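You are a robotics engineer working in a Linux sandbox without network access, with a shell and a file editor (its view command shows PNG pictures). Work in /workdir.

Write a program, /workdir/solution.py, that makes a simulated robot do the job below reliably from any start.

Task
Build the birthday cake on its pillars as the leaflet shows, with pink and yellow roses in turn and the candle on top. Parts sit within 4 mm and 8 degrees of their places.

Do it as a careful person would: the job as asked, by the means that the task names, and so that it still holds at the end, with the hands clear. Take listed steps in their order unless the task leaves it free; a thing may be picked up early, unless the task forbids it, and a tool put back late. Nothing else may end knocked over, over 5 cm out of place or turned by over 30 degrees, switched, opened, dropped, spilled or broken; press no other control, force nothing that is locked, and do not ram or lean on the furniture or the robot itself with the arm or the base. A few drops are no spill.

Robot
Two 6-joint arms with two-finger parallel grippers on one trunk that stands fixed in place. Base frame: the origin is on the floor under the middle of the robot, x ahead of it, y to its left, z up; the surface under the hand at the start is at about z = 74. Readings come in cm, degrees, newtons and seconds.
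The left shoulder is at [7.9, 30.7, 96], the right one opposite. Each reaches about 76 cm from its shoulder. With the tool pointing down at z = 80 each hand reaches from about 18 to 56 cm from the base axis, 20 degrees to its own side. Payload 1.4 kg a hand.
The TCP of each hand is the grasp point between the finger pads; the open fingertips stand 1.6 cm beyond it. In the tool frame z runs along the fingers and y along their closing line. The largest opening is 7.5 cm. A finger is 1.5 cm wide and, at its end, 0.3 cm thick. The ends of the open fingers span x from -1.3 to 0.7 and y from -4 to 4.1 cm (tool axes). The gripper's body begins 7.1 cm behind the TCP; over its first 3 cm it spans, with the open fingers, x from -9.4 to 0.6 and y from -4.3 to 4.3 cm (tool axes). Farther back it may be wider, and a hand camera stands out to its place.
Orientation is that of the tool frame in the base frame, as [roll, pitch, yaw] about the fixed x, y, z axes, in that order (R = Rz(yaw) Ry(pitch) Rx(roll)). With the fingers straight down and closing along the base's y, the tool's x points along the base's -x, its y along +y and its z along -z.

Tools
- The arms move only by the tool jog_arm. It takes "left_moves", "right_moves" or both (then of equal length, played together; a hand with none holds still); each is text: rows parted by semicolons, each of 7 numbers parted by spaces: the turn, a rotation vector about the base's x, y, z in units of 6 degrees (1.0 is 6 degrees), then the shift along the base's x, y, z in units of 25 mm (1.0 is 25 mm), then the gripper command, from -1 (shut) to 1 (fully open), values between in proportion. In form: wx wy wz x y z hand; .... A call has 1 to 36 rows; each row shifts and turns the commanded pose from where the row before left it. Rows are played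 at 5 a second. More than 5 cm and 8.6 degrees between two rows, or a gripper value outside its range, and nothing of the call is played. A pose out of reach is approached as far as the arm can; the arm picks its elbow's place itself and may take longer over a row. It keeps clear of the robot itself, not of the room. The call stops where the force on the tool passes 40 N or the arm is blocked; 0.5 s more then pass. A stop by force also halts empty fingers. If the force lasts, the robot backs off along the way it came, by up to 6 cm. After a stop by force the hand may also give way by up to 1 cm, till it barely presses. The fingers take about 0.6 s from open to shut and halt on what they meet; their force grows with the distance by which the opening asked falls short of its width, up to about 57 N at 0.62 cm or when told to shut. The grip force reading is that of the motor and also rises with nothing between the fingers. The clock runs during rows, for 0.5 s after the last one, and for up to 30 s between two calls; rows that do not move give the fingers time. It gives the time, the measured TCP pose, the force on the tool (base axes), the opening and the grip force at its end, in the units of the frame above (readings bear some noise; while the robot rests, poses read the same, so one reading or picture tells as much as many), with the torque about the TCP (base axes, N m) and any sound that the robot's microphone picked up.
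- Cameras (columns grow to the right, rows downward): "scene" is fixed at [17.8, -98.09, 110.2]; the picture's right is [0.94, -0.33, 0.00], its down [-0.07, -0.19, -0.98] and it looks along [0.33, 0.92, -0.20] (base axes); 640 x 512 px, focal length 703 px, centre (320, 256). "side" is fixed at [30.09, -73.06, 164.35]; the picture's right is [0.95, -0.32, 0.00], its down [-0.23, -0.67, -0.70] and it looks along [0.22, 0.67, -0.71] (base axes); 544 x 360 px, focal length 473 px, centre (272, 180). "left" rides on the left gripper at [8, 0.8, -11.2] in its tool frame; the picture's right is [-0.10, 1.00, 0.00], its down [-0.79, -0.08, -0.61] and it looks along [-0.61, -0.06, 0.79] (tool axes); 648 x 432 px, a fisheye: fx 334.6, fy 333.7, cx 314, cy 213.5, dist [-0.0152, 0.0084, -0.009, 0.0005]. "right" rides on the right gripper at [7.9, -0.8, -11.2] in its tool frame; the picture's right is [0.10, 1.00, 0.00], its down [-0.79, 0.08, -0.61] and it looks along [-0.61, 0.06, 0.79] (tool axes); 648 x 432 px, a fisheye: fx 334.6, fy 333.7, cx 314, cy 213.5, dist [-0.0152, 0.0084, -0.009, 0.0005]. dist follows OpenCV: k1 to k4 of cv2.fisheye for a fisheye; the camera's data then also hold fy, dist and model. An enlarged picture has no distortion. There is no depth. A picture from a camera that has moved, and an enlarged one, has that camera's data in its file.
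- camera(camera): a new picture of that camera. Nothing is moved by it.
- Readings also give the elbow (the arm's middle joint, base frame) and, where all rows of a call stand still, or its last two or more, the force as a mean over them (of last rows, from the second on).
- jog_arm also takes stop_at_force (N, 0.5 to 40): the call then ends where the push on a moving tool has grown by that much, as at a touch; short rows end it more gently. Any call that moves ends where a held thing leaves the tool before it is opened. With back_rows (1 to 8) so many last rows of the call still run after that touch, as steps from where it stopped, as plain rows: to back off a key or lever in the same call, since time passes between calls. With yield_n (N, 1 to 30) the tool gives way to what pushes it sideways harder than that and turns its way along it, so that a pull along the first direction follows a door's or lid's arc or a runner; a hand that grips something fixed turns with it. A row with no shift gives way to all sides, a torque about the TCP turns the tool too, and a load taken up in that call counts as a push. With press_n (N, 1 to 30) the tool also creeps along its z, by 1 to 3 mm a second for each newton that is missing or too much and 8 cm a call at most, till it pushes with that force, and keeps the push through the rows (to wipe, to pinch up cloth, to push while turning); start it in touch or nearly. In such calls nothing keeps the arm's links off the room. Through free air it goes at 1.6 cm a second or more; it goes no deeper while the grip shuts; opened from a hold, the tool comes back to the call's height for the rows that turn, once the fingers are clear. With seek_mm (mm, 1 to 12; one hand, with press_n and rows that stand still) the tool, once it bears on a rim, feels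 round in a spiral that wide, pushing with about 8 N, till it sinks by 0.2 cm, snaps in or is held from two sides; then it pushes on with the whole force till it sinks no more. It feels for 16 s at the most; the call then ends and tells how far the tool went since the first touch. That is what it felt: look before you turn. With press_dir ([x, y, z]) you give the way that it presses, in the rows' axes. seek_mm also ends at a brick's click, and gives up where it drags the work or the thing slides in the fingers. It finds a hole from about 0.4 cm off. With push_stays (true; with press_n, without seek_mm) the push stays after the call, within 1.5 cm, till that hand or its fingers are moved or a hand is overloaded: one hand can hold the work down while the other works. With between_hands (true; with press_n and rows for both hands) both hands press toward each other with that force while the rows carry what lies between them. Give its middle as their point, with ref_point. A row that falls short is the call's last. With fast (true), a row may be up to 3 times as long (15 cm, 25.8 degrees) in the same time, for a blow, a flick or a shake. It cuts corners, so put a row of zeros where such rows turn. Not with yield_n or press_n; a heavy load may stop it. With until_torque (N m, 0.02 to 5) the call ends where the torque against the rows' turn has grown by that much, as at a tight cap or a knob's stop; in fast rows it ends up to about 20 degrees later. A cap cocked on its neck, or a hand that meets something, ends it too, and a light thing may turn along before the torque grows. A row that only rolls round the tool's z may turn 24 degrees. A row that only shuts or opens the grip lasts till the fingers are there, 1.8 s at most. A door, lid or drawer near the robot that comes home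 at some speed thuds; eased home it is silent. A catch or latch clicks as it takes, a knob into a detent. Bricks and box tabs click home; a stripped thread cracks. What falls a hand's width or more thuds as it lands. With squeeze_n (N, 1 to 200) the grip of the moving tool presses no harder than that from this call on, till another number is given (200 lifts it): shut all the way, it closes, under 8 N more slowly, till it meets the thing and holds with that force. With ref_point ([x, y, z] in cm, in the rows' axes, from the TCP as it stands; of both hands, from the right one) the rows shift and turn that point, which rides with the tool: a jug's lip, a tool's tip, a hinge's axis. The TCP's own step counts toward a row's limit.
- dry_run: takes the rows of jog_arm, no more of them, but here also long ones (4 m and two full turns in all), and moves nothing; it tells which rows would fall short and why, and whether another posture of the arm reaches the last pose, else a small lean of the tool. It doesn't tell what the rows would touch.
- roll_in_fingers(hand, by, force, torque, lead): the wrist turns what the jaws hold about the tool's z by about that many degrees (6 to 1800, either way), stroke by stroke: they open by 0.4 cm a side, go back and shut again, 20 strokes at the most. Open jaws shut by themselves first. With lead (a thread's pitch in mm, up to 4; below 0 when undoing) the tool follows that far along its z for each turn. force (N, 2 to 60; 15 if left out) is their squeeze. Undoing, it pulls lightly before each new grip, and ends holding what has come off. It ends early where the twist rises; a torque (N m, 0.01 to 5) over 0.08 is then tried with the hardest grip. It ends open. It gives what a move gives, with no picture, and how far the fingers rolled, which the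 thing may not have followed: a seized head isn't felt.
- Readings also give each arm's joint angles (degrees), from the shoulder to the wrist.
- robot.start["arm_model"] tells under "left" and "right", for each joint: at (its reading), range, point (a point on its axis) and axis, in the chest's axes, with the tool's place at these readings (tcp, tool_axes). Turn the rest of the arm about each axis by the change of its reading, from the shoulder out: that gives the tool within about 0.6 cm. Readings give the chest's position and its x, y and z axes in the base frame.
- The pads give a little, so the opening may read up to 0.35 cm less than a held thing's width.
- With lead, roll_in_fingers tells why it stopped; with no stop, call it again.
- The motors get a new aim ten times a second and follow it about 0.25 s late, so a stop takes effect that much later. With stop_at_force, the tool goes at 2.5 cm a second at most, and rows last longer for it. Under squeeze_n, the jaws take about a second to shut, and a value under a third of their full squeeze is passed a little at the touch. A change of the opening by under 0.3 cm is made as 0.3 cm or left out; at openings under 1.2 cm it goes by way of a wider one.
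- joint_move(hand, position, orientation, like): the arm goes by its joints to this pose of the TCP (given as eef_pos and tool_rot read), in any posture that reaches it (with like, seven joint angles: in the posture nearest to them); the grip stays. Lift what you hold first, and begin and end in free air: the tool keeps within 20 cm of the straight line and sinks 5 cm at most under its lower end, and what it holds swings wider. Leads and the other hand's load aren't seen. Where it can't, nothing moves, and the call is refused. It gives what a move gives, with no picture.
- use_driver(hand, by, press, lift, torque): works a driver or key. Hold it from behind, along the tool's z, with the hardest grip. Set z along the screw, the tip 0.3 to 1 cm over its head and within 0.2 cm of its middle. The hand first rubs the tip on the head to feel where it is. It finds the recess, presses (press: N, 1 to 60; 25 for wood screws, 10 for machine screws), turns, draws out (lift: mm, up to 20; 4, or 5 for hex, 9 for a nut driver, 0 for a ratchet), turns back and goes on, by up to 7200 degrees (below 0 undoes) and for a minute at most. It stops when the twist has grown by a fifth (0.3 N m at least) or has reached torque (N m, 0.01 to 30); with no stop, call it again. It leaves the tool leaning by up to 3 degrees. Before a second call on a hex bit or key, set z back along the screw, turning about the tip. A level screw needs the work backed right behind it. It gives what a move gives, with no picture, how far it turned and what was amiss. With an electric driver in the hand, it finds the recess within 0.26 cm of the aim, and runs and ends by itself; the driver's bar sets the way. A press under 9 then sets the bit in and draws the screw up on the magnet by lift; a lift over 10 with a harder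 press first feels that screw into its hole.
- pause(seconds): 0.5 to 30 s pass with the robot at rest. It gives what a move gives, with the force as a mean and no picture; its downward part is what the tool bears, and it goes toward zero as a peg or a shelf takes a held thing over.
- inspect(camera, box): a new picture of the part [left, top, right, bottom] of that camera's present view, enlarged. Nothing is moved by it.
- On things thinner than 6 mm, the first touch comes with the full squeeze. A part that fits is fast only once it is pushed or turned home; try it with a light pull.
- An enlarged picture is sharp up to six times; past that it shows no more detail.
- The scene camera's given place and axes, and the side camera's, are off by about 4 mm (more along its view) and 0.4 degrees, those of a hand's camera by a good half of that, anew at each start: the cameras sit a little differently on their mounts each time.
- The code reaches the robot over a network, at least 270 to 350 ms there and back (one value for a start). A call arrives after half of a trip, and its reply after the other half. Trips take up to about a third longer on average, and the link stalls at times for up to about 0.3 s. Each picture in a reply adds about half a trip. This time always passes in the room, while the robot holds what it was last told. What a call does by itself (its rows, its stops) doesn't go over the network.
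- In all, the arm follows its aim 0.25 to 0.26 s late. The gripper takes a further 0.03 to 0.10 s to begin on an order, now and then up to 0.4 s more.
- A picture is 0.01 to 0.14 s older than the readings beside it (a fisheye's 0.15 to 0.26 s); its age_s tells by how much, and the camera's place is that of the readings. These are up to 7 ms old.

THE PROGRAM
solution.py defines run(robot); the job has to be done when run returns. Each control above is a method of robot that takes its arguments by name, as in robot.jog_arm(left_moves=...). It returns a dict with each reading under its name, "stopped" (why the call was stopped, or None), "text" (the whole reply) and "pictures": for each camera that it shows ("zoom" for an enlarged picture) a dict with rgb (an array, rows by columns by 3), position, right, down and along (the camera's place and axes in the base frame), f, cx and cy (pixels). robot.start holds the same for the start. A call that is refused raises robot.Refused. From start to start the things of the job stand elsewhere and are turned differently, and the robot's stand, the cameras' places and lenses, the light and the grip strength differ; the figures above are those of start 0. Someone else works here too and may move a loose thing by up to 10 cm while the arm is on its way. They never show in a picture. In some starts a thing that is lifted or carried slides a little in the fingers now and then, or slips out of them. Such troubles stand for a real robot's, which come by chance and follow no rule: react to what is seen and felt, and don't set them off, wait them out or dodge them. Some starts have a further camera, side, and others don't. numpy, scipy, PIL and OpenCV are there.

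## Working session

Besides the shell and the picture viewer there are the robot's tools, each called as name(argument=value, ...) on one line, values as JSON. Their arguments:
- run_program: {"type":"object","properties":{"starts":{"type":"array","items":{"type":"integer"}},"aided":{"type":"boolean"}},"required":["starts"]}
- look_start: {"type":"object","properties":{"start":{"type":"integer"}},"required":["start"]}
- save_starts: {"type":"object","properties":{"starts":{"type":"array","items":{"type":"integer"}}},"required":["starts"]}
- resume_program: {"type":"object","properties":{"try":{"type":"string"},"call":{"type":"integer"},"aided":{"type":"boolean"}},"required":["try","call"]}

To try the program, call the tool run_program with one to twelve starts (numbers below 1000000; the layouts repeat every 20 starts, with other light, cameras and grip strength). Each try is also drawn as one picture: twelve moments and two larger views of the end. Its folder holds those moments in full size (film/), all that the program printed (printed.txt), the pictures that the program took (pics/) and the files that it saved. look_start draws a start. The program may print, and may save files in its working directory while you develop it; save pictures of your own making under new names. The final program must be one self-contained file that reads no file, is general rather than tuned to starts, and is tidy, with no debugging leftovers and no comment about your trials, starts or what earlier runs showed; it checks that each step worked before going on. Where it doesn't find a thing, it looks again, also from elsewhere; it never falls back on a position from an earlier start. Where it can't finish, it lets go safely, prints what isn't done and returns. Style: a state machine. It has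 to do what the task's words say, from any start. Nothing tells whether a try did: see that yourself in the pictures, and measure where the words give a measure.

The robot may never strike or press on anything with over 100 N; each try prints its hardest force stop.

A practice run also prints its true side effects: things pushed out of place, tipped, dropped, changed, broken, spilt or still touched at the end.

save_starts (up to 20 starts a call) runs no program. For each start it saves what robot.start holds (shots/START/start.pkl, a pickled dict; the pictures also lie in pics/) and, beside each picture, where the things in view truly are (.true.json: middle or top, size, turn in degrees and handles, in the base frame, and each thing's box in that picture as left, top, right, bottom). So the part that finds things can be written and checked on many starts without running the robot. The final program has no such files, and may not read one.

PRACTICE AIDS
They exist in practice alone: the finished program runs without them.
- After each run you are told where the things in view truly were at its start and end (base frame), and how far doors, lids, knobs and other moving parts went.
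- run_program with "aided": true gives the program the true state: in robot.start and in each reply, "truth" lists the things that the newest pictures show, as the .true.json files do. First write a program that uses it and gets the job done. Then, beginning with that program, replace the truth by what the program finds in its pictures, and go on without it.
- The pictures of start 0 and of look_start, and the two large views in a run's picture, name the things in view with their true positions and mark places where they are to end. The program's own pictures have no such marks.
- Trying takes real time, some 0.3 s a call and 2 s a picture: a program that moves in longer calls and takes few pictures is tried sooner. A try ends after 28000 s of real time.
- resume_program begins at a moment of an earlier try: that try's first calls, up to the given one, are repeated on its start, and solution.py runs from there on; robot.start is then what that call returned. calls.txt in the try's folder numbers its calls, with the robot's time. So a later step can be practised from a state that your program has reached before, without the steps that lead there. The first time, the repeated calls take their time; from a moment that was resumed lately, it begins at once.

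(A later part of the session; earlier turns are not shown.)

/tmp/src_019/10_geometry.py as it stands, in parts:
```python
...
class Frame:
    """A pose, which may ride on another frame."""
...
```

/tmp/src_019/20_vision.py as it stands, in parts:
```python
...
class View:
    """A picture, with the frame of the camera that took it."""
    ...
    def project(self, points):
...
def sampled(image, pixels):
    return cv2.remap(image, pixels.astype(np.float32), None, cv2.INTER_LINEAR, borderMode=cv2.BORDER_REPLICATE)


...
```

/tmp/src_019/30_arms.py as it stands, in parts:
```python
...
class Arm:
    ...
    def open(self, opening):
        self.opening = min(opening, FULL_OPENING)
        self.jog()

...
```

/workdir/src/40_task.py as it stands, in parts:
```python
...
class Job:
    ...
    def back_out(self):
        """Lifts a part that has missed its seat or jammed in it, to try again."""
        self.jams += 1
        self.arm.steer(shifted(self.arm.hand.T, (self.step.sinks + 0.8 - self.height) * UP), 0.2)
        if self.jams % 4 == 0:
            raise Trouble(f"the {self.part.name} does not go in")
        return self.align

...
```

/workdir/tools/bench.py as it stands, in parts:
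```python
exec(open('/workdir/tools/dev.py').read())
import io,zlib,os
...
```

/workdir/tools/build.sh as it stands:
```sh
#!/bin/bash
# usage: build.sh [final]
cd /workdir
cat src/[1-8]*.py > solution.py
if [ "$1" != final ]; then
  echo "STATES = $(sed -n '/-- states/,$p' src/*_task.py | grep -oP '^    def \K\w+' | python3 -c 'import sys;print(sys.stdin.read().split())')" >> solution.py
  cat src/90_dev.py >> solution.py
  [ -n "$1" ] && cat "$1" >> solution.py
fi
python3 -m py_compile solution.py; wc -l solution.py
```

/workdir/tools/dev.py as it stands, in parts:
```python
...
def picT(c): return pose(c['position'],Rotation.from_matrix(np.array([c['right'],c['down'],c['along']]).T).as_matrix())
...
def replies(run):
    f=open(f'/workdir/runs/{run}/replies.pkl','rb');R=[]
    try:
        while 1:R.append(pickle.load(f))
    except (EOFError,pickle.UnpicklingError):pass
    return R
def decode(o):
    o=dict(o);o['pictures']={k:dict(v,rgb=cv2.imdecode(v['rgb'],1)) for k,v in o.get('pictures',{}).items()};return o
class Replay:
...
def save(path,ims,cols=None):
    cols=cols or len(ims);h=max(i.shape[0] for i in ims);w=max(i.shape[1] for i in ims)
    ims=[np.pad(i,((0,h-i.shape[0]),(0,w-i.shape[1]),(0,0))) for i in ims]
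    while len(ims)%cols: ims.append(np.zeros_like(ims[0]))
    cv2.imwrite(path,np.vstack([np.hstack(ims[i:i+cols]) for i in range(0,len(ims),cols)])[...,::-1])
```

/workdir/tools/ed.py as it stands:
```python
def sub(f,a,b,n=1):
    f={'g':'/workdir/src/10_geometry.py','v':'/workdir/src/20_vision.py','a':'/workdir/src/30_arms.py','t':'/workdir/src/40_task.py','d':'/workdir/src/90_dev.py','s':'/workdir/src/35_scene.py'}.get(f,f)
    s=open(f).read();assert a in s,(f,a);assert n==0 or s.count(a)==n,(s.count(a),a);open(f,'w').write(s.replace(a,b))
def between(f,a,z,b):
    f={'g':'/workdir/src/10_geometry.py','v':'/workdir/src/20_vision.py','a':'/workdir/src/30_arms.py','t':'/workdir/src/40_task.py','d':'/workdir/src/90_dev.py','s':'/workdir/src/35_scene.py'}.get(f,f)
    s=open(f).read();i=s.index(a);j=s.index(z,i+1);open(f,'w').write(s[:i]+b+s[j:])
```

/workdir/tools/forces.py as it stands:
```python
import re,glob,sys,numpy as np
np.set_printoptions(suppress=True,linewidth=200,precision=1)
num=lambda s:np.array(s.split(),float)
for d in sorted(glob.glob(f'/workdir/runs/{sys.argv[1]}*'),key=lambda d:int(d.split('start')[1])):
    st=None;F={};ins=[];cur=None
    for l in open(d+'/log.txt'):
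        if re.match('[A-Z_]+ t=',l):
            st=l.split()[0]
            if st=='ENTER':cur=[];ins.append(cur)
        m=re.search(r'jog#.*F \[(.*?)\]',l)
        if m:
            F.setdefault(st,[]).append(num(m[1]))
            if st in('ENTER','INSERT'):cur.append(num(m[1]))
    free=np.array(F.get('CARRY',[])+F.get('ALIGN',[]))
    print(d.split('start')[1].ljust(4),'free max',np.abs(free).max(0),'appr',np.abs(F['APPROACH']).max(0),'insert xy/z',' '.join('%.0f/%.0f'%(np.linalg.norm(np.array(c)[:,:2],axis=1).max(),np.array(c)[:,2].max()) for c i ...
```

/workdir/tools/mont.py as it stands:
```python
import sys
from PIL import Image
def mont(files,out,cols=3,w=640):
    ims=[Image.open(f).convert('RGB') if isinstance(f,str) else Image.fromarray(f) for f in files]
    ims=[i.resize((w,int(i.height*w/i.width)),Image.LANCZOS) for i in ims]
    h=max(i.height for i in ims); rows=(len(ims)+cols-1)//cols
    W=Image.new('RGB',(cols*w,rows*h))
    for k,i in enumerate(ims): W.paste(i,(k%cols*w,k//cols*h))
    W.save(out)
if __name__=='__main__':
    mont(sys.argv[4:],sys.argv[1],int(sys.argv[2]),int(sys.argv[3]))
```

run_program(starts=[111,112,113,114], aided=true)

```text
start 111: the program ran to its end; ended at 1243 s after 863 calls; force stops 0; side effects: none; picture: runs/019_start111/film.png
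truly, at the start (base frame, cm): cake pillar middle [65.3, 23.0, 80.4], turned -90.0 degrees; cake pillar middle [65.3, 29.0, 80.4], turned -90.0 degrees; cake pillar middle [65.3, -29.0, 80.4], turned -90.0 degrees; cake pillar middle [65.3, -23.0, 80.4], turned -90.0 degrees; pink sugar rose middle [45.3, 16.0, 76.8], turned -90.0 degrees; yellow sugar rose middle [45.3, 22.5, 76.8], turned -90.0 degrees; pink sugar rose middle [45.3, -22.5, 76.8], turned -90.0 degrees; yellow sugar rose middle [45.3, -16.0, 76.8], turned -90.0 degrees; pink sugar rose middle [45.3, 29.0, 76.8], turned -90.0 degrees; yellow sugar rose middle [45.3, -29.0, 76.8], turned -90.0 degrees; tier plate middle [55.3, 22.0, 77.5], turned -90.0 degrees; pink top tier middle [55.3, -19.0, 77.0], turned -90.0 degrees; blue candle middle [55.3, -29.0, 78.5], turned -90.0 degrees; iced cake middle [53.3, 0.0, 78.4], turned -90.0 degrees; blue work board middle [55.3, 0.0, 75.9], turned -90.0 degrees
truly, at the end (base frame, cm): cake pillar middle [55.7, 2.4, 81.6], turned -98.0 degrees; cake pillar middle [50.9, 2.4, 81.6], turned -87.0 degrees; cake pillar middle [50.9, -2.4, 81.6], turned -95.0 degrees; cake pillar middle [55.7, -2.4, 81.6], turned -75.0 degrees; pink sugar rose middle [58.7, 3.2, 82.0], turned -91.0 degrees; yellow sugar rose middle [53.3, 6.3, 82.0], turned -90.0 degrees; pink sugar rose middle [53.3, -6.2, 82.0], turned -93.0 degrees; yellow sugar rose middle [58.8, -3.1, 82.0], turned -19.0 degrees; pink sugar rose middle [47.8, 3.2, 82.0], turned -91.0 degrees; yellow sugar rose middle [47.8, -3.1, 82.0], turned -90.0 degrees; tier plate middle [53.4, -0.1, 88.0], turned -91.0 degrees; pink top tier middle [53.3, -0.1, 89.1], turned -90.0 degrees; blue candle middle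 [53.3, -0.1, 93.1], turned -90.0 degrees; iced cake middle [53.3, 0.0, 78.4], turned -90.0 degrees; blue work board middle [55.3, 0.0, 75.9], turned -90.0 degrees
align: the right camera does not show what it should
The cake is built.

start 112: the program ran to its end; ended at 1228 s after 831 calls; force stops 0; side effects: none; picture: runs/019_start112/film.png
truly, at the start (base frame, cm): cake pillar middle [65.3, 23.0, 80.4], turned -90.0 degrees; cake pillar middle [65.3, 29.0, 80.4], turned -90.0 degrees; cake pillar middle [65.3, -29.0, 80.4], turned -90.0 degrees; cake pillar middle [65.3, -23.0, 80.4], turned -90.0 degrees; pink sugar rose middle [45.3, 16.0, 76.8], turned -90.0 degrees; yellow sugar rose middle [45.3, 22.5, 76.8], turned -90.0 degrees; pink sugar rose middle [45.3, -22.5, 76.8], turned -90.0 degrees; yellow sugar rose middle [45.3, -16.0, 76.8], turned -90.0 degrees; pink sugar rose middle [45.3, 29.0, 76.8], turned -90.0 degrees; yellow sugar rose middle [45.3, -29.0, 76.8], turned -90.0 degrees; tier plate middle [55.3, 22.0, 77.5], turned -90.0 degrees; pink top tier middle [55.3, -19.0, 77.0], turned -90.0 degrees; blue candle middle [55.3, -29.0, 78.5], turned -90.0 degrees; iced cake middle [53.3, 0.0, 78.4], turned -90.0 degrees; blue work board middle [55.3, 0.0, 75.9], turned -90.0 degrees
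truly, at the end (base frame, cm): cake pillar middle [55.7, 2.4, 81.6], turned -86.0 degrees; cake pillar middle [50.9, 2.3, 81.6], turned -90.0 degrees; cake pillar middle [50.9, -2.5, 81.6], turned -84.0 degrees; cake pillar middle [55.7, -2.4, 81.6], turned -79.0 degrees; pink sugar rose middle [58.7, 3.2, 82.0], turned -91.0 degrees; yellow sugar rose middle [53.3, 6.3, 82.0], turned -90.0 degrees; pink sugar rose middle [53.3, -6.4, 82.0], turned -92.0 degrees; yellow sugar rose middle [58.7, -3.1, 82.0], turned -88.0 degrees; pink sugar rose middle [47.8, 3.1, 82.0], turned -91.0 degrees; yellow sugar rose middle [47.9, -3.2, 82.0], turned -91.0 degrees; tier plate middle [53.2, -0.1, 88.0], turned -90.0 degrees; pink top tier middle [53.1, -0.2, 89.1], turned -86.0 degrees; blue candle middle [53.1, -0.2, 93.1], turned -91.0 degrees; iced cake middle [53.3, 0.0, 78.4], turned -90.0 degrees
The cake is built.

start 113: the program ran to its end; ended at 1241 s after 886 calls; force stops 0; side effects: none; picture: runs/019_start113/film.png
truly, at the start (base frame, cm): cake pillar middle [65.3, 23.0, 80.4], turned -90.0 degrees; cake pillar middle [65.3, 29.0, 80.4], turned -90.0 degrees; cake pillar middle [65.3, -29.0, 80.4], turned -90.0 degrees; cake pillar middle [65.3, -23.0, 80.4], turned -90.0 degrees; pink sugar rose middle [45.3, 16.0, 76.8], turned -90.0 degrees; yellow sugar rose middle [45.3, 22.5, 76.8], turned -90.0 degrees; pink sugar rose middle [45.3, -22.5, 76.8], turned -90.0 degrees; yellow sugar rose middle [45.3, -16.0, 76.8], turned -90.0 degrees; pink sugar rose middle [45.3, 29.0, 76.8], turned -90.0 degrees; yellow sugar rose middle [45.3, -29.0, 76.8], turned -90.0 degrees; tier plate middle [55.3, 22.0, 77.5], turned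 -90.0 degrees; pink top tier middle [55.3, -19.0, 77.0], turned -90.0 degrees; blue candle middle [55.3, -29.0, 78.5], turned -90.0 degrees; iced cake middle [53.3, 0.0, 78.4], turned -90.0 degrees; blue work board middle [55.3, 0.0, 75.9], turned -90.0 degrees
truly, at the end (base frame, cm): cake pillar middle [55.7, 2.4, 81.6], turned -95.0 degrees; cake pillar middle [50.8, 2.4, 81.6], turned -88.0 degrees; cake pillar middle [50.8, -2.5, 81.6], turned -94.0 degrees; cake pillar middle [55.7, -2.5, 81.6], turned -75.0 degrees; pink sugar rose middle [58.7, 3.1, 82.0], turned -94.0 degrees; yellow sugar rose middle [53.3, 6.3, 82.0], turned -90.0 degrees; pink sugar rose middle [53.3, -6.3, 82.0], turned -94.0 degrees; yellow sugar rose middle [58.7, -3.2, 82.0], turned -21.0 degrees; pink sugar rose middle [47.8, 3.1, 82.0], turned -90.0 degrees; yellow sugar rose middle [47.8, -3.2, 82.0], turned -90.0 degrees; tier plate middle [53.3, 0.0, 88.0], turned -90.0 degrees; pink top tier middle [53.2, 0.0, 89.1], turned -86.0 degrees; blue candle middle [53.1, 0.0, 93.1], turned -91.0 degrees; iced cake middle [53.3, 0.0, 78.4], turned -90.0 degrees; blue work board middle [55.3, 0.0, 75.9], turned -90.0 degrees
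back_out: the yellow rose does not go in
The cake is built.

start 114: the program ran to its end; ended at 1287 s after 898 calls; force stops 0; side effects: none; picture: runs/019_start114/film.png
truly, at the start (base frame, cm): cake pillar middle [65.3, 23.0, 80.4], turned -90.0 degrees; cake pillar middle [65.3, 29.0, 80.4], turned -90.0 degrees; cake pillar middle [65.3, -29.0, 80.4], turned -90.0 degrees; cake pillar middle [65.3, -23.0, 80.4], turned -90.0 degrees; pink sugar rose middle [45.3, 16.0, 76.8], turned -90.0 degrees; yellow sugar rose middle [45.3, 22.5, 76.8], turned -90.0 degrees; pink sugar rose middle [45.3, -22.5, 76.8], turned -90.0 degrees; yellow sugar rose middle [45.3, -16.0, 76.8], turned -90.0 degrees; pink sugar rose middle [45.3, 29.0, 76.8], turned -90.0 degrees; yellow sugar rose middle [45.3, -29.0, 76.8], turned -90.0 degrees; tier plate middle [55.3, 22.0, 77.5], turned -90.0 degrees; pink top tier middle [55.3, -19.0, 77.0], turned -90.0 degrees; blue candle middle [55.3, -29.0, 78.5], turned -90.0 degrees; iced cake middle [53.3, 0.0, 78.4], turned -90.0 degrees; blue work board middle [55.3, 0.0, 75.9], turned -90.0 degrees
truly, at the end (base frame, cm): cake pillar middle [55.6, 2.4, 81.6], turned -98.0 degrees; cake pillar middle [50.9, 2.4, 81.6], turned -90.0 degrees; cake pillar middle [50.9, -2.4, 81.6], turned -97.0 degrees; cake pillar middle [55.7, -2.4, 81.6], turned -82.0 degrees; pink sugar rose middle [58.7, 3.2, 82.0], turned -166.0 degrees; yellow sugar rose middle [53.2, 6.3, 82.0], turned -90.0 degrees; pink sugar rose middle [53.3, -6.3, 82.0], turned -94.0 degrees; yellow sugar rose middle [58.8, -3.1, 82.0], turned -17.0 degrees; pink sugar rose middle [47.9, 3.1, 82.0], turned -90.0 degrees; yellow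 sugar rose middle [47.8, -3.2, 82.0], turned -89.0 degrees; tier plate middle [53.3, 0.1, 88.0], turned -89.0 degrees; pink top tier middle [53.4, 0.1, 89.1], turned -88.0 degrees; blue candle middle [53.4, 0.1, 93.1], turned -90.0 degrees; iced cake middle [53.3, 0.0, 78.4], turned -90.0 degrees; blue work board middle [55.3, 0.0, 75.9], turned -90.0 degrees
enter: the pink rose is not seen in the fingers
align: the pink rose does not settle over its place
align: the right camera does not show what it should
The cake is built.
```

```bash
cd /workdir && cp -r src /tmp/src_019 && for r in 111 112 113 114; do echo "== $r"; awk '/^[A-Z_]+ t=/{s=$1} s=="CHECK"&&/near pillar/{print $3,$4,$5,"yaw at check",$(NF-1)}' runs/019_start$r/log.txt; done; python3 tools/enters.py 019 | grep -v "INJ INSERT" | cut -c1-160 | head -60; python3 tools/forces.py 019
```

```text
== 111
[55.88 2.17 75.89] yaw at check -88.0
[55.91 -2.42 75.9 yaw at check -90.0
[51.1 2.25 75.87] yaw at check -86.0
[51.02 -2.64 75.88] yaw at check -90.0
== 112
[56.06 2.39 75.71] yaw at check -90.0
[56.01 -2.23 75.71] yaw at check -91.0
[51.2 2.47 75.69] yaw at check -90.0
[51.21 -2.35 75.71] yaw at check -91.0
== 113
[55.9 2.31 75.77] yaw at check -89.0
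[55.93 -2.32 75.78] yaw at check -91.0
[51.09 2.33 75.75] yaw at check -88.0
[51.06 -2.5 75.74] yaw at check -91.0
== 114
[55.98 2.52 75.76] yaw at check -89.0
[56.03 -2.15 75.73] yaw at check -92.0
[51.24 2.62 75.7 yaw at check -89.0
[51.19 -2.22 75.71] yaw at check -93.0
019_start111 39 pillar [ 2.4  2.4 -6. ] INJ BACK_OUT depth -0.06 off 0.84 lean 5.7 true 5 share 0.96 n 140/98 miss 0.64 F 1.9
019_start111 369 rose [-5.5  3.1 -1.6] INJ BACK_OUT depth 0.06 off 0.39 lean 11.6 true 10 share 0.93 n 65/39 miss 0.37 F 0.5
019_start111 438 rose [-0.  -6.3 -1.6] INJ BACK_OUT depth 0.28 off 0.05 lean 11.6 true 11 share 0.90 n 61/33 miss 0.49 F 2.3
019_start111 508 rose [ 5.5 -3.2 -1.6] INJ BACK_OUT depth -0.02 off 0.98 lean 18.6 true 19 share 0.94 n 0/35 miss 0.41 F 1.5
019_start111 615 rose [-5.5 -3.2 -1.6] INJ BACK_OUT depth 0.07 off 0.42 lean 10.0 true 11 share 0.90 n 63/36 miss 0.33 F 0.3
019_start111 675 rose [ 0.   6.3 -1.6] INJ BACK_OUT depth 0.01 off 0.55 lean 13.4 true 10 share 0.95 n 66/29 miss 0.46 F 5.4
019_start112 36 pillar [ 2.4  2.4 -6. ] INJ BACK_OUT depth -0.23 off 0.05 lean 4.2 true 4 share 0.70 n 134/83 miss 0.55 F 5.3
019_start112 100 pillar [ 2.4 -2.4 -6. ] INJ BACK_OUT depth -0.01 off 0.84 lean 5.8 true 4 share 0.88 n 145/83 miss 0.50 F 3.6
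019_start112 172 pillar [-2.4  2.4 -6. ] INJ BACK_OUT depth -0.08 off 0.16 lean 3.7 true 4 share 0.86 n 95/74 miss 0.50 F 3.9
019_start112 240 pillar [-2.4 -2.4 -6. ] INJ BACK_OUT depth 0.01 off 0.45 lean 1.8 true 2 share 0.94 n 97/97 miss 0.20 F 4.2
019_start112 349 rose [-5.5  3.1 -1.6] INJ BACK_OUT depth 0.11 off 0.51 lean 10.8 true 19 share 0.82 n 66/48 miss 0.55 F 4.4
019_start112 406 rose [-0.  -6.3 -1.6] INJ BACK_OUT depth 0.65 off 0.64 lean 9.2 true 15 share 0.75 n 48/29 miss 0.17 F 2.0
019_start112 482 rose [ 5.5 -3.2 -1.6] INJ BACK_OUT depth 0.25 off 0.20 lean 5.5 true 6 share 0.91 n 17/41 miss 0.54 F 2.8
019_start112 551 rose [-5.5 -3.2 -1.6] INJ BACK_OUT depth 0.03 off 0.61 lean 16.1 true 18 share 0.95 n 67/44 miss 0.48 F 3.7
019_start112 573 rose [-5.5 -3.2 -1.6]     INSERT depth 0.30 off 0.12 lean 5.2 true 5 share 0.93 n 43/45 miss 0.36 F 4.4
019_start112 676 plate [0.  0.  4.5] INJ BACK_OUT depth -0.59 off 0.82 lean 0.4 true 0 share 0.97 n 180/130 miss 0.77 F 5.5
019_start112 754 tier [0.  0.  0.4] INJ BACK_OUT depth -0.01 off 0.50 lean 0.4 true 0 share 1.00 n 89/84 miss 0.45 F 0.0
019_start113 41 pillar [ 2.4  2.4 -6. ] INJ BACK_OUT depth 0.02 off 0.38 lean 0.9 true 1 share 0.87 n 135/79 miss 0.24 F 5.0
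019_start113 204 pillar [-2.4 -2.4 -6. ] INJ BACK_OUT depth -0.01 off 0.44 lean 3.3 true 4 share 0.88 n 99/95 miss 0.71 F 5.2
019_start113 315 rose [-5.5  3.1 -1.6] INJ BACK_OUT depth 0.02 off 0.58 lean 15.3 true 14 share 0.94 n 62/36 miss 0.47 F 8.0
019_start113 376 rose [-0.  -6.3 -1.6] INJ BACK_OUT depth 0.03 off 0.35 lean 12.6 true 10 share 0.84 n 64/34 miss 0.52 F 1.3
019_start113 441 rose [ 5.5 -3.2 -1.6] INJ BACK_OUT depth 0.12 off 0.79 lean 4.8 true 11 share 0.76 n 0/41 miss 0.53 F 1.9
019_start113 463 rose [ 5.5 -3.2 -1.6]     BACK_OUT depth 0.27 off 0.15 lean 1.5 true 2 share 0.90 n 3/31 miss 0.64 F 0.7
019_start113 490 rose [ 5.5 -3.2 -1.6]     BACK_OUT depth -0.39 off 0.47 lean 1.8 true 3 share 0.79 n 9/34 miss 0.62 F 2.5
019_start113 517 rose [ 5.5 -3.2 -1.6]     BACK_OUT depth -0.45 off 0.52 lean 1.0 true 2 share 0.94 n 0/34 miss 0.62 F 2.7
019_start113 602 rose [-5.5 -3.2 -1.6] INJ BACK_OUT depth 0.04 off 0.41 lean 8.0 true 9 share 0.94 n 55/44 miss 0.48 F 6.0
019_start113 661 rose [ 0.   6.3 -1.6] INJ BACK_OUT depth 0.09 off 0.30 lean 6.0 true 6 share 0.94 n 65/30 miss 0.65 F 1.0
019_start113 741 plate [0.  0.  4.5] INJ BACK_OUT depth -0.44 off 0.56 lean 0.1 true 0 share 0.95 n 166/125 miss 0.55 F 5.8
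019_start113 803 tier [0.  0.  0.4] INJ BACK_OUT depth 0.00 off 0.30 lean 0.3 true 0 share 1.00 n 77/83 miss 0.61 F 3.2
019_start114 155 pillar [-2.4  2.4 -6. ] INJ BACK_OUT depth 0.04 off 0.73 lean 9.2 true 7 share 0.89 n 110/77 miss 0.62 F 4.2
019_start114 292 rose [ 5.5  3.1 -1.6] INJ BACK_OUT depth -0.05 off 0.59 lean 14.3 true 18 share 0.90 n 0/30 miss 0.53 F 3.8
019_start114 312 rose [ 5.5  3.1 -1.6]     BACK_OUT depth -0.01 off 1.24 lean 8.8 true 2 share 0.57 n 0/11 miss 0.69 F 2.7
019_start114 415 rose [-5.5  3.1 -1.6] INJ BACK_OUT depth 0.00 off 0.57 lean 12.9 true 14 share 0.94 n 60/34 miss 0.61 F 4.4
019_start114 476 rose [-0.  -6.3 -1.6] INJ BACK_OUT depth 0.48 off 1.07 lean 5.4 true 17 share 0.66 n 54/36 miss 0.61 F 1.8
019_start114 585 rose [ 5.5 -3.2 -1.6] INJ BACK_OUT depth 0.01 off 0.66 lean 23.3 true 19 share 0.82 n 0/39 miss 0.54 F 2.7
019_start114 672 rose [-5.5 -3.2 -1.6] INJ BACK_OUT depth 0.10 off 0.45 lean 9.9 true 15 share 0.79 n 56/40 miss 0.49 F 3.5
019_start114 861 candle [0.  0.  3.1] INJ BACK_OUT depth 0.00 off 0.50 lean 0.5 true 1 share 0.91 n 73/49 miss 0.76 F 3.7
candle [0.  0.  3.1] True 1 b 20..20 t 49 depth>=0.66 off<=0.04 share>=0.97 n0 60 n1 41 miss<=0.05 F<=-0.4
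pillar [ 2.4  2.4 -6. ] True 4 b -10..-5 t 50 depth>=0.47 off<=0.09 share>=0.77 n0 120 n1 73 miss<=0.18 F<=1.3
pillar [ 2.4 -2.4 -6. ] True 2 b 10..15 t 52 depth>=0.55 off<=0.04 share>=0.82 n0 125 n1 70 miss<=0.29 F<=0.5
pillar [-2.4  2.4 -6. ] True 3 b -10..-10 t 47 depth>=0.49 off<=0.05 share>=0.90 n0 84 n1 65 miss<=0.17 F<=0.7
pillar [-2.4 -2.4 -6. ] True 4 b 5..15 t 42 depth>=0.46 off<=0.09 share>=0.84 n0 79 n1 85 miss<=0.11 F<=0.8
plate [0.  0.  4.5] True 2 b -30..-28 t 38 depth>=0.55 off<=0.08 share>=0.95 n0 156 n1 110 miss<=0.21 F<=0.7
rose [ 0.   6.3 -1.6] True 2 b -45..-45 t 49 depth>=0.52 off<=0.08 share>=0.88 n0 52 n1 26 miss<=0.10 F<=0.0
rose [ 0.  -6.3 -1.6] True 4 b 35..40 t 54 depth>=0.58 off<=0.13 share>=0.88 n0 51 n1 26 miss<=0.01 F<=1.1
rose [ 5.5  3.1 -1.6] True 1 b -63..-63 t 68 depth>=0.89 off<=0.24 share>=0.80 n0 37 n1 15 miss<=-0.06 F<=0.2
rose [ 5.5 -3.2 -1.6] True 4 b -5..60 t 66 depth>=0.46 off<=0.09 share>=0.91 n0 26 n1 29 miss<=0.19 F<=0.4
rose [-5.5  3.1 -1.6] True 4 b -15..-15 t 56 depth>=0.48 off<=0.06 share>=0.90 n0 45 n1 27 miss<=0.25 F<=1.8
rose [-5.5 -3.2 -1.6] True 4 b 15..16 t 53 depth>=0.57 off<=0.07 share>=0.87 n0 47 n1 32 miss<=0.22 F<=0.7
tier [0.  0.  0.4] True 3 b 15..20 t 41 depth>=0.64 off<=0.06 share>=0.99 n0 84 n1 82 miss<=0.12 F<=0.0
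111  free max [8.1 2.3 5.8] appr [3.  1.2 2.1] insert xy/z 2/2 2/2 5/10 1/1 5/10 2/1 3/5 1/1 2/1 0/1 2/3 1/3 1/0 1/2 2/2 1/2 1/1 1/5 1/1 2/2 3/3 1/1 2/1
112  free max [3.9 2.3 5.3] appr [3.1 1.5 1.4] insert xy/z 4/5 3/1 1/4 2/1 3/4 2/2 2/4 3/1 1/1 1/4 3/2 3/2 1/1 3/3 1/1 1/4 3/4 1/2 1/1 1/6 2/1 2/3 2/0 2/1
113  free max [2.9 2.5 2.5] appr [2.9 1.2 1.6] insert xy/z 1/5 1/1 2/1 2/2 2/5 2/1 1/2 2/8 1/2 1/1 2/1 1/2 1/2 1/2 1/3 2/1 1/6 1/1 1/4 0/1 3/6 1/2 3/3 1/1 1/1
114  free max [3.2 2.7 4.9] appr [3.9 1.2 1.5] insert xy/z 7/9 1/1 1/1 1/4 2/2 2/9 3/1 1/4 2/3 0/2 3/2 1/4 1/-0 1/3 1/1 2/4 1/4 1/4 1/1 1/1 2/1 1/2 1/4 2/1
```

```bash
cd /workdir && python3 - <<'EOF'
exec(open('tools/ed.py').read())
sub('t','''        """Lifts a part that has missed its seat or jammed in it, to try again."""''','''        """Lifts a part that has missed its seat or jammed in it, to come at it afresh."""''')
sub('t','''does not go in")
        return self.align''','''does not go in")
        return self.carry''')
EOF
tools/build.sh
```

```text
1490 solution.py
```

run_program(starts=[115,116,118,120,123,127], aided=true)

```text
start 115: the program ran to its end; ended at 886 s after 534 calls; force stops 0; side effects: none; picture: runs/020_start115/film.png
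truly, at the start (base frame, cm): cake pillar middle [65.3, 23.0, 80.4], turned -90.0 degrees; cake pillar middle [65.3, 29.0, 80.4], turned -90.0 degrees; cake pillar middle [65.3, -29.0, 80.4], turned -90.0 degrees; cake pillar middle [65.3, -23.0, 80.4], turned -90.0 degrees; pink sugar rose middle [45.3, 16.0, 76.8], turned -90.0 degrees; yellow sugar rose middle [45.3, 22.5, 76.8], turned -90.0 degrees; pink sugar rose middle [45.3, -22.5, 76.8], turned -90.0 degrees; yellow sugar rose middle [45.3, -16.0, 76.8], turned -90.0 degrees; pink sugar rose middle [45.3, 29.0, 76.8], turned -90.0 degrees; yellow sugar rose middle [45.3, -29.0, 76.8], turned -90.0 degrees; tier plate middle [55.3, 22.0, 77.5], turned -90.0 degrees; pink top tier middle [55.3, -19.0, 77.0], turned -90.0 degrees; blue candle middle [55.3, -29.0, 78.5], turned -90.0 degrees; iced cake middle [53.3, 0.0, 78.4], turned -90.0 degrees; blue work board middle [55.3, 0.0, 75.9], turned -90.0 degrees
truly, at the end (base frame, cm): cake pillar middle [55.7, 2.3, 81.6], turned -90.0 degrees; cake pillar middle [50.9, 2.3, 81.6], turned -89.0 degrees; cake pillar middle [50.9, -2.4, 81.6], turned -91.0 degrees; cake pillar middle [55.7, -2.4, 81.6], turned -91.0 degrees; pink sugar rose middle [58.8, 3.1, 82.0], turned -90.0 degrees; yellow sugar rose middle [53.3, 6.3, 82.0], turned -90.0 degrees; pink sugar rose middle [53.3, -6.4, 82.0], turned -91.0 degrees; yellow sugar rose middle [58.8, -3.1, 82.0], turned -89.0 degrees; pink sugar rose middle [47.8, 3.1, 82.0], turned -90.0 degrees; yellow sugar rose middle [47.9, -3.2, 82.0], turned -91.0 degrees; tier plate middle [53.4, -0.1, 88.0], turned -90.0 degrees; pink top tier middle [53.4, -0.1, 89.1], turned -90.0 degrees; blue candle middle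 [53.4, -0.1, 93.1], turned -91.0 degrees; iced cake middle [53.3, 0.0, 78.4], turned -90.0 degrees; blue work board middle [55.3, 0.0, 75.9], turned -90.0 degrees
The cake is built.

start 116: the program ran to its end; ended at 900 s after 585 calls; force stops 0; side effects: none; picture: runs/020_start116/film.png
truly, at the start (base frame, cm): cake pillar middle [65.3, 23.0, 80.4], turned -90.0 degrees; cake pillar middle [65.3, 29.0, 80.4], turned -90.0 degrees; cake pillar middle [65.3, -29.0, 80.4], turned -90.0 degrees; cake pillar middle [65.3, -23.0, 80.4], turned -90.0 degrees; pink sugar rose middle [45.3, 16.0, 76.8], turned -90.0 degrees; yellow sugar rose middle [45.3, 22.5, 76.8], turned -90.0 degrees; pink sugar rose middle [45.3, -22.5, 76.8], turned -90.0 degrees; yellow sugar rose middle [45.3, -16.0, 76.8], turned -90.0 degrees; pink sugar rose middle [45.3, 29.0, 76.8], turned -90.0 degrees; yellow sugar rose middle [45.3, -29.0, 76.8], turned -90.0 degrees; tier plate middle [55.3, 22.0, 77.5], turned -90.0 degrees; pink top tier middle [55.3, -19.0, 77.0], turned -90.0 degrees; blue candle middle [55.3, -29.0, 78.5], turned -90.0 degrees; iced cake middle [53.3, 0.0, 78.4], turned -90.0 degrees; blue work board middle [55.3, 0.0, 75.9], turned -90.0 degrees
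truly, at the end (base frame, cm): cake pillar middle [55.7, 2.4, 81.6], turned -90.0 degrees; cake pillar middle [50.9, 2.4, 81.6], turned -90.0 degrees; cake pillar middle [50.9, -2.4, 81.6], turned -94.0 degrees; cake pillar middle [55.7, -2.4, 81.6], turned -90.0 degrees; pink sugar rose middle [58.8, 3.1, 82.0], turned -90.0 degrees; yellow sugar rose middle [53.3, 6.3, 82.0], turned -90.0 degrees; pink sugar rose middle [53.3, -6.3, 82.0], turned -91.0 degrees; yellow sugar rose middle [58.8, -3.1, 82.0], turned -89.0 degrees; pink sugar rose middle [47.8, 3.1, 82.0], turned -90.0 degrees; yellow sugar rose middle [47.9, -3.1, 82.0], turned -91.0 degrees; tier plate middle [53.4, 0.0, 88.0], turned -91.0 degrees; pink top tier middle [53.5, 0.0, 89.1], turned -89.0 degrees; blue candle middle [53.5, 0.0, 93.1], turned -90.0 degrees; iced cake middle [53.3, 0.0, 78.4], turned -90.0 degrees; blue work board middle [55.3, 0.0, 75.9], turned -90.0 degrees
The cake is built.

start 118: the program ran to its end; ended at 796 s after 508 calls; force stops 0; side effects: none; picture: runs/020_start118/film.png
truly, at the start (base frame, cm): cake pillar middle [65.3, 23.0, 80.4], turned -90.0 degrees; cake pillar middle [65.3, 29.0, 80.4], turned -90.0 degrees; cake pillar middle [65.3, -29.0, 80.4], turned -90.0 degrees; cake pillar middle [65.3, -23.0, 80.4], turned -90.0 degrees; pink sugar rose middle [45.3, 16.0, 76.8], turned -90.0 degrees; yellow sugar rose middle [45.3, 22.5, 76.8], turned -90.0 degrees; pink sugar rose middle [45.3, -22.5, 76.8], turned -90.0 degrees; yellow sugar rose middle [45.3, -16.0, 76.8], turned -90.0 degrees; pink sugar rose middle [45.3, 29.0, 76.8], turned -90.0 degrees; yellow sugar rose middle [45.3, -29.0, 76.8], turned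 -90.0 degrees; tier plate middle [55.3, 22.0, 77.5], turned -90.0 degrees; pink top tier middle [55.3, -19.0, 77.0], turned -90.0 degrees; blue candle middle [55.3, -29.0, 78.5], turned -90.0 degrees
truly, at the end (base frame, cm): cake pillar middle [55.7, 2.4, 81.6], turned -90.0 degrees; cake pillar middle [50.9, 2.4, 81.6], turned -90.0 degrees; cake pillar middle [50.9, -2.4, 81.6], turned -91.0 degrees; cake pillar middle [55.7, -2.5, 81.6], turned -90.0 degrees; pink sugar rose middle [58.7, 3.1, 82.0], turned -91.0 degrees; yellow sugar rose middle [53.3, 6.3, 82.0], turned -90.0 degrees; pink sugar rose middle [53.3, -6.3, 82.0], turned -90.0 degrees; yellow sugar rose middle [58.7, -3.1, 82.0], turned -90.0 degrees; pink sugar rose middle [47.8, 3.2, 82.0], turned -90.0 degrees; yellow sugar rose middle [47.8, -3.2, 82.0], turned -90.0 degrees; tier plate middle [53.4, 0.0, 88.0], turned -90.0 degrees; pink top tier middle [53.4, -0.1, 89.1], turned -90.0 degrees; blue candle middle [53.4, -0.1, 93.1], turned -90.0 degrees; iced cake middle [53.3, 0.0, 78.4], turned -90.0 degrees; blue work board middle [55.3, 0.0, 75.9], turned -90.0 degrees
The cake is built.

start 120: the program ran to its end; ended at 846 s after 553 calls; force stops 0; side effects: none; picture: runs/020_start120/film.png
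truly, at the start (base frame, cm): cake pillar middle [65.3, 23.0, 80.4], turned -90.0 degrees; cake pillar middle [65.3, 29.0, 80.4], turned -90.0 degrees; cake pillar middle [65.3, -29.0, 80.4], turned -90.0 degrees; cake pillar middle [65.3, -23.0, 80.4], turned -90.0 degrees; pink sugar rose middle [45.3, 16.0, 76.8], turned -90.0 degrees; yellow sugar rose middle [45.3, 22.5, 76.8], turned -90.0 degrees; pink sugar rose middle [45.3, -22.5, 76.8], turned -90.0 degrees; yellow sugar rose middle [45.3, -16.0, 76.8], turned -90.0 degrees; pink sugar rose middle [45.3, 29.0, 76.8], turned -90.0 degrees; yellow sugar rose middle [45.3, -29.0, 76.8], turned -90.0 degrees; tier plate middle [55.3, 22.0, 77.5], turned -90.0 degrees; pink top tier middle [55.3, -19.0, 77.0], turned -90.0 degrees; blue candle middle [55.3, -29.0, 78.5], turned -90.0 degrees; iced cake middle [53.3, 0.0, 78.4], turned -90.0 degrees; blue work board middle [55.3, 0.0, 75.9], turned -90.0 degrees
truly, at the end (base frame, cm): cake pillar middle [55.7, 2.3, 81.6], turned -90.0 degrees; cake pillar middle [50.9, 2.4, 81.6], turned -89.0 degrees; cake pillar middle [50.9, -2.4, 81.6], turned -90.0 degrees; cake pillar middle [55.7, -2.5, 81.6], turned -91.0 degrees; pink sugar rose middle [58.8, 3.1, 82.0], turned -91.0 degrees; yellow sugar rose middle [53.3, 6.3, 82.0], turned -90.0 degrees; pink sugar rose middle [53.3, -6.4, 82.0], turned -91.0 degrees; yellow sugar rose middle [58.7, -3.1, 82.0], turned -90.0 degrees; pink sugar rose middle [47.8, 3.1, 82.0], turned -90.0 degrees; yellow sugar rose middle [47.9, -3.1, 82.0], turned -90.0 degrees; tier plate middle [53.4, -0.1, 88.0], turned -90.0 degrees; pink top tier middle [53.4, 0.0, 89.1], turned -90.0 degrees; blue candle middle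 [53.4, 0.0, 93.1], turned -90.0 degrees; iced cake middle [53.3, 0.0, 78.4], turned -90.0 degrees; blue work board middle [55.3, 0.0, 75.9], turned -90.0 degrees
The cake is built.

start 123: the program ran to its end; ended at 915 s after 576 calls; force stops 0; side effects: none; picture: runs/020_start123/film.png
truly, at the start (base frame, cm): cake pillar middle [65.3, 23.0, 80.4], turned -90.0 degrees; cake pillar middle [65.3, 29.0, 80.4], turned -90.0 degrees; cake pillar middle [65.3, -29.0, 80.4], turned -90.0 degrees; cake pillar middle [65.3, -23.0, 80.4], turned -90.0 degrees; pink sugar rose middle [45.3, 16.0, 76.8], turned -90.0 degrees; yellow sugar rose middle [45.3, 22.5, 76.8], turned -90.0 degrees; pink sugar rose middle [45.3, -22.5, 76.8], turned -90.0 degrees; yellow sugar rose middle [45.3, -16.0, 76.8], turned -90.0 degrees; pink sugar rose middle [45.3, 29.0, 76.8], turned -90.0 degrees; yellow sugar rose middle [45.3, -29.0, 76.8], turned -90.0 degrees; tier plate middle [55.3, 22.0, 77.5], turned -90.0 degrees; pink top tier middle [55.3, -19.0, 77.0], turned -90.0 degrees; blue candle middle [55.3, -29.0, 78.5], turned -90.0 degrees; iced cake middle [53.3, 0.0, 78.4], turned -90.0 degrees; blue work board middle [55.3, 0.0, 75.9], turned -90.0 degrees
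truly, at the end (base frame, cm): cake pillar middle [55.7, 2.4, 81.6], turned -90.0 degrees; cake pillar middle [50.9, 2.4, 81.6], turned -88.0 degrees; cake pillar middle [50.9, -2.4, 81.6], turned -91.0 degrees; cake pillar middle [55.7, -2.4, 81.6], turned -91.0 degrees; pink sugar rose middle [58.8, 3.1, 82.0], turned -91.0 degrees; yellow sugar rose middle [53.3, 6.3, 82.0], turned -90.0 degrees; pink sugar rose middle [53.3, -6.3, 82.0], turned -94.0 degrees; yellow sugar rose middle [58.7, -3.2, 82.0], turned -86.0 degrees; pink sugar rose middle [47.8, 3.1, 82.0], turned -90.0 degrees; yellow sugar rose middle [47.9, -3.2, 82.0], turned -90.0 degrees; tier plate middle [53.3, 0.0, 88.0], turned -90.0 degrees; pink top tier middle [53.3, 0.1, 89.1], turned -90.0 degrees; blue candle middle [53.3, 0.1, 93.1], turned -90.0 degrees; iced cake middle [53.3, 0.0, 78.4], turned -90.0 degrees; blue work board middle [55.3, 0.0, 75.9], turned -90.0 degrees
The cake is built.

start 127: the program ran to its end; ended at 870 s after 542 calls; force stops 0; side effects: none; picture: runs/020_start127/film.png
truly, at the start (base frame, cm): cake pillar middle [65.3, 23.0, 80.4], turned -90.0 degrees; cake pillar middle [65.3, 29.0, 80.4], turned -90.0 degrees; cake pillar middle [65.3, -29.0, 80.4], turned -90.0 degrees; cake pillar middle [65.3, -23.0, 80.4], turned -90.0 degrees; pink sugar rose middle [45.3, 16.0, 76.8], turned -90.0 degrees; yellow sugar rose middle [45.3, 22.5, 76.8], turned -90.0 degrees; pink sugar rose middle [45.3, -22.5, 76.8], turned -90.0 degrees; yellow sugar rose middle [45.3, -16.0, 76.8], turned -90.0 degrees; pink sugar rose middle [45.3, 29.0, 76.8], turned -90.0 degrees; yellow sugar rose middle [45.3, -29.0, 76.8], turned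 -90.0 degrees; tier plate middle [55.3, 22.0, 77.5], turned -90.0 degrees; pink top tier middle [55.3, -19.0, 77.0], turned -90.0 degrees; blue candle middle [55.3, -29.0, 78.5], turned -90.0 degrees; iced cake middle [53.3, 0.0, 78.4], turned -90.0 degrees; blue work board middle [55.3, 0.0, 75.9], turned -90.0 degrees
truly, at the end (base frame, cm): cake pillar middle [55.7, 2.4, 81.6], turned -88.0 degrees; cake pillar middle [50.9, 2.4, 81.6], turned -90.0 degrees; cake pillar middle [50.9, -2.4, 81.6], turned -91.0 degrees; cake pillar middle [55.7, -2.4, 81.6], turned -90.0 degrees; pink sugar rose middle [58.7, 3.1, 82.0], turned -90.0 degrees; yellow sugar rose middle [53.3, 6.3, 82.0], turned -91.0 degrees; pink sugar rose middle [53.3, -6.3, 82.0], turned -99.0 degrees; yellow sugar rose middle [58.7, -3.2, 82.0], turned -90.0 degrees; pink sugar rose middle [47.8, 3.1, 82.0], turned -90.0 degrees; yellow sugar rose middle [47.8, -3.2, 82.0], turned -90.0 degrees; tier plate middle [53.4, 0.1, 88.0], turned -90.0 degrees; pink top tier middle [53.4, 0.2, 89.1], turned -90.0 degrees; blue candle middle [53.5, 0.2, 93.1], turned -90.0 degrees; iced cake middle [53.3, 0.0, 78.4], turned -90.0 degrees; blue work board middle [55.3, 0.0, 75.9], turned -90.0 degrees
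The cake is built.
```

```bash
cd /workdir && cp -r src /tmp/src_020 && python3 tools/margins.py 020; python3 tools/forces.py 020; cat > /tmp/t3.py <<'EOF'
exec(open('/workdir/tools/dev.py').read())
import os
ims=[]
for d in sorted(glob.glob('/workdir/runs/013_*')+glob.glob('/workdir/runs/018_*')+glob.glob('/workdir/runs/019_*')[1:]+glob.glob('/workdir/runs/020_*')):
    R=replies(os.path.basename(d))
    r=[r for r in R if r[0]=='camera' and r[1]['camera']=='right'][0]
    p=decode(r[2])['pictures']['right'];v=View(p,Frame(picT(p)))
    ys,zs=np.meshgrid(np.linspace(30,-32,380),np.linspace(0,1,200))
    pts=np.stack([80+(1-zs)*9-6,ys,74+(1-zs)*30],-1)
    im=sampled(v.rgb,v.project(pts));im=np.clip(im*230/np.percentile(im,95),0,255).astype(np.uint8)
    cv2.putText(im,d.split('start')[1],(4,16),0,.5,(255,0,0),1);ims.append(im)
save('/tmp/m.png',ims,4)
EOF
python3 /tmp/t3.py
```

```text
ALIGN candle 12 share [0.81 0.85 0.91] n 124.0 spent [0.5 0.6 0.6]
ALIGN pillar 50 share [0.74 0.83 0.92] n 156.0 spent [0.65 1.3  1.8 ]
ALIGN plate 13 share [0.94 0.96 0.96] n 286.0 spent [0.3 0.8 1.1]
ALIGN rose 84 share [0.87 0.9  0.93] n 27.0 spent [0.4 0.8 1.5]
ALIGN tier 15 share [0.98 0.99 1.  ] n 173.0 spent [0.3  0.46 0.6 ]
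APPROACH candle 12 share [0.95 0.96 1.  ] n 47.0 spent [0.5  0.79 0.8 ]
APPROACH pillar 48 share [0.6  0.78 0.94] n 48.0 spent [0.4  0.73 0.9 ]
APPROACH plate 12 share [0.94 0.96 0.97] n 105.0 spent [0.2 0.5 0.6]
APPROACH rose 72 share [0.88 0.92 0.97] n 31.0 spent [0.5 0.8 1.1]
APPROACH tier 12 share [0.98 1.   1.  ] n 49.0 spent [0.15 0.2  0.3 ]
CHECK candle 6 share [0.96 0.96 0.98] n 192.0 spent [0.1  0.15 0.2 ]
CHECK pillar 24 share [0.86 0.89 0.93] n 142.0 spent [0.3 0.4 0.4]
CHECK plate 6 share [0.93 0.94 0.96] n 310.0 spent [0.3 0.5 0.5]
CHECK rose 36 share [0.82 0.95 0.99] n 32.0 spent [0.75 1.15 1.5 ]
CHECK tier 6 share [1. 1. 1.] n 217.0 spent [0.3 0.3 0.3]
ENTER candle 6 share [0.93 0.93 0.94] n 104.0 spent [0.5  0.65 0.7 ]
ENTER pillar 24 share [0.79 0.82 0.9 ] n 133.0 spent [0.7  1.04 1.6 ]
ENTER plate 6 share [0.94 0.94 0.95] n 251.0 spent [0.35 0.8  1.1 ]
ENTER rose 36 share [0.78 0.86 0.93] n 20.0 spent [0.4 0.7 0.8]
ENTER tier 6 share [0.97 0.98 1.  ] n 172.0 spent [0.4  0.45 0.5 ]
GRIP candle 6 share [0.92 0.93 0.96] n 83.0 spent [0.55 0.6  0.6 ]
GRIP pillar 24 share [0.66 0.83 0.97] n 137.0 spent [0.9  1.57 2.1 ]
GRIP plate 6 share [0.97 0.97 0.97] n 258.0 spent [0.2  0.25 0.3 ]
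GRIP rose 36 share [0.91 0.95 0.99] n 60.0 spent [1.  1.2 1.3]
GRIP tier 6 share [1. 1. 1.] n 105.0 spent [0.4 0.6 0.6]
enter pillar off [0.04 0.09] mean [0.   0.01] depth [0.35 0.59 0.75] lean [0.25 0.8 ]
enter rose off [0.05 0.13] mean [0.02 0.  ] depth [0.38 0.58 0.8 ] lean [1.05 3.8 ]
enter plate off [0.05 0.15] mean [0.   0.04] depth [0.5  0.59 0.67] lean [0.2 0.4]
enter tier off [0.05 0.06] mean [0.01 0.  ] depth [0.47 0.61 0.94] lean [0.3 0.7]
enter candle off [0.06 0.09] mean [-0.01 -0.01] depth [0.57 0.61 0.68] lean [0.35 0.4 ]
hand SURVEY [0.74 0.74 0.76 0.77] 329.0
hand APPROACH [0.86 0.88 0.9  0.94] 239.0
hand ALIGN [0.73 0.85 0.89 0.93] 450.0
hand ENTER [0.84 0.86 0.89 0.94] 611.0
hand CHECK [0.86 0.87 0.89 0.93] 639.0
{'SURVEY': 6, 'CHOOSE': 84, 'APPROACH': 78, 'GRIP': 78, 'CARRY': 78, 'ALIGN': 78, 'ENTER': 78, 'INSERT': 78, 'RELEASE': 78, 'CHECK': 78, 'FINISH': 6, 'REPORT': 6}
115  free max [2.9 2.7 1.9] appr [2.6 1.1 1.6] insert xy/z 2/1 2/1 2/2 2/1 1/1 1/1 1/1 2/1 1/2 1/1 1/-0 1/1 2/1
116  free max [3.  2.5 1.8] appr [3.  1.6 2.3] insert xy/z 1/1 2/1 2/3 1/0 4/1 1/0 1/1 2/1 2/1 1/1 2/1 2/0 3/2
118  free max [3.2 2.4 1.7] appr [3.1 1.6 1.8] insert xy/z 1/1 3/1 2/1 1/1 1/0 1/1 1/1 2/1 2/1 1/1 1/1 1/0 1/1
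120  free max [3.4 2.9 1.9] appr [4.  1.2 1.9] insert xy/z 1/2 1/1 1/1 1/1 2/0 2/0 2/1 2/1 2/1 2/0 1/1 2/-0 1/1
123  free max [4.1 2.7 1.8] appr [3.7 1.5 1.4] insert xy/z 1/1 4/1 2/1 3/1 1/5 2/0 2/0 2/0 3/-0 2/0 1/1 2/-0 3/1
127  free max [3.5 2.4 1.9] appr [3.1 1.2 1.2] insert xy/z 3/1 3/2 3/1 1/1 1/1 2/1 3/1 3/1 2/0 3/1 2/0 2/2 2/3
```

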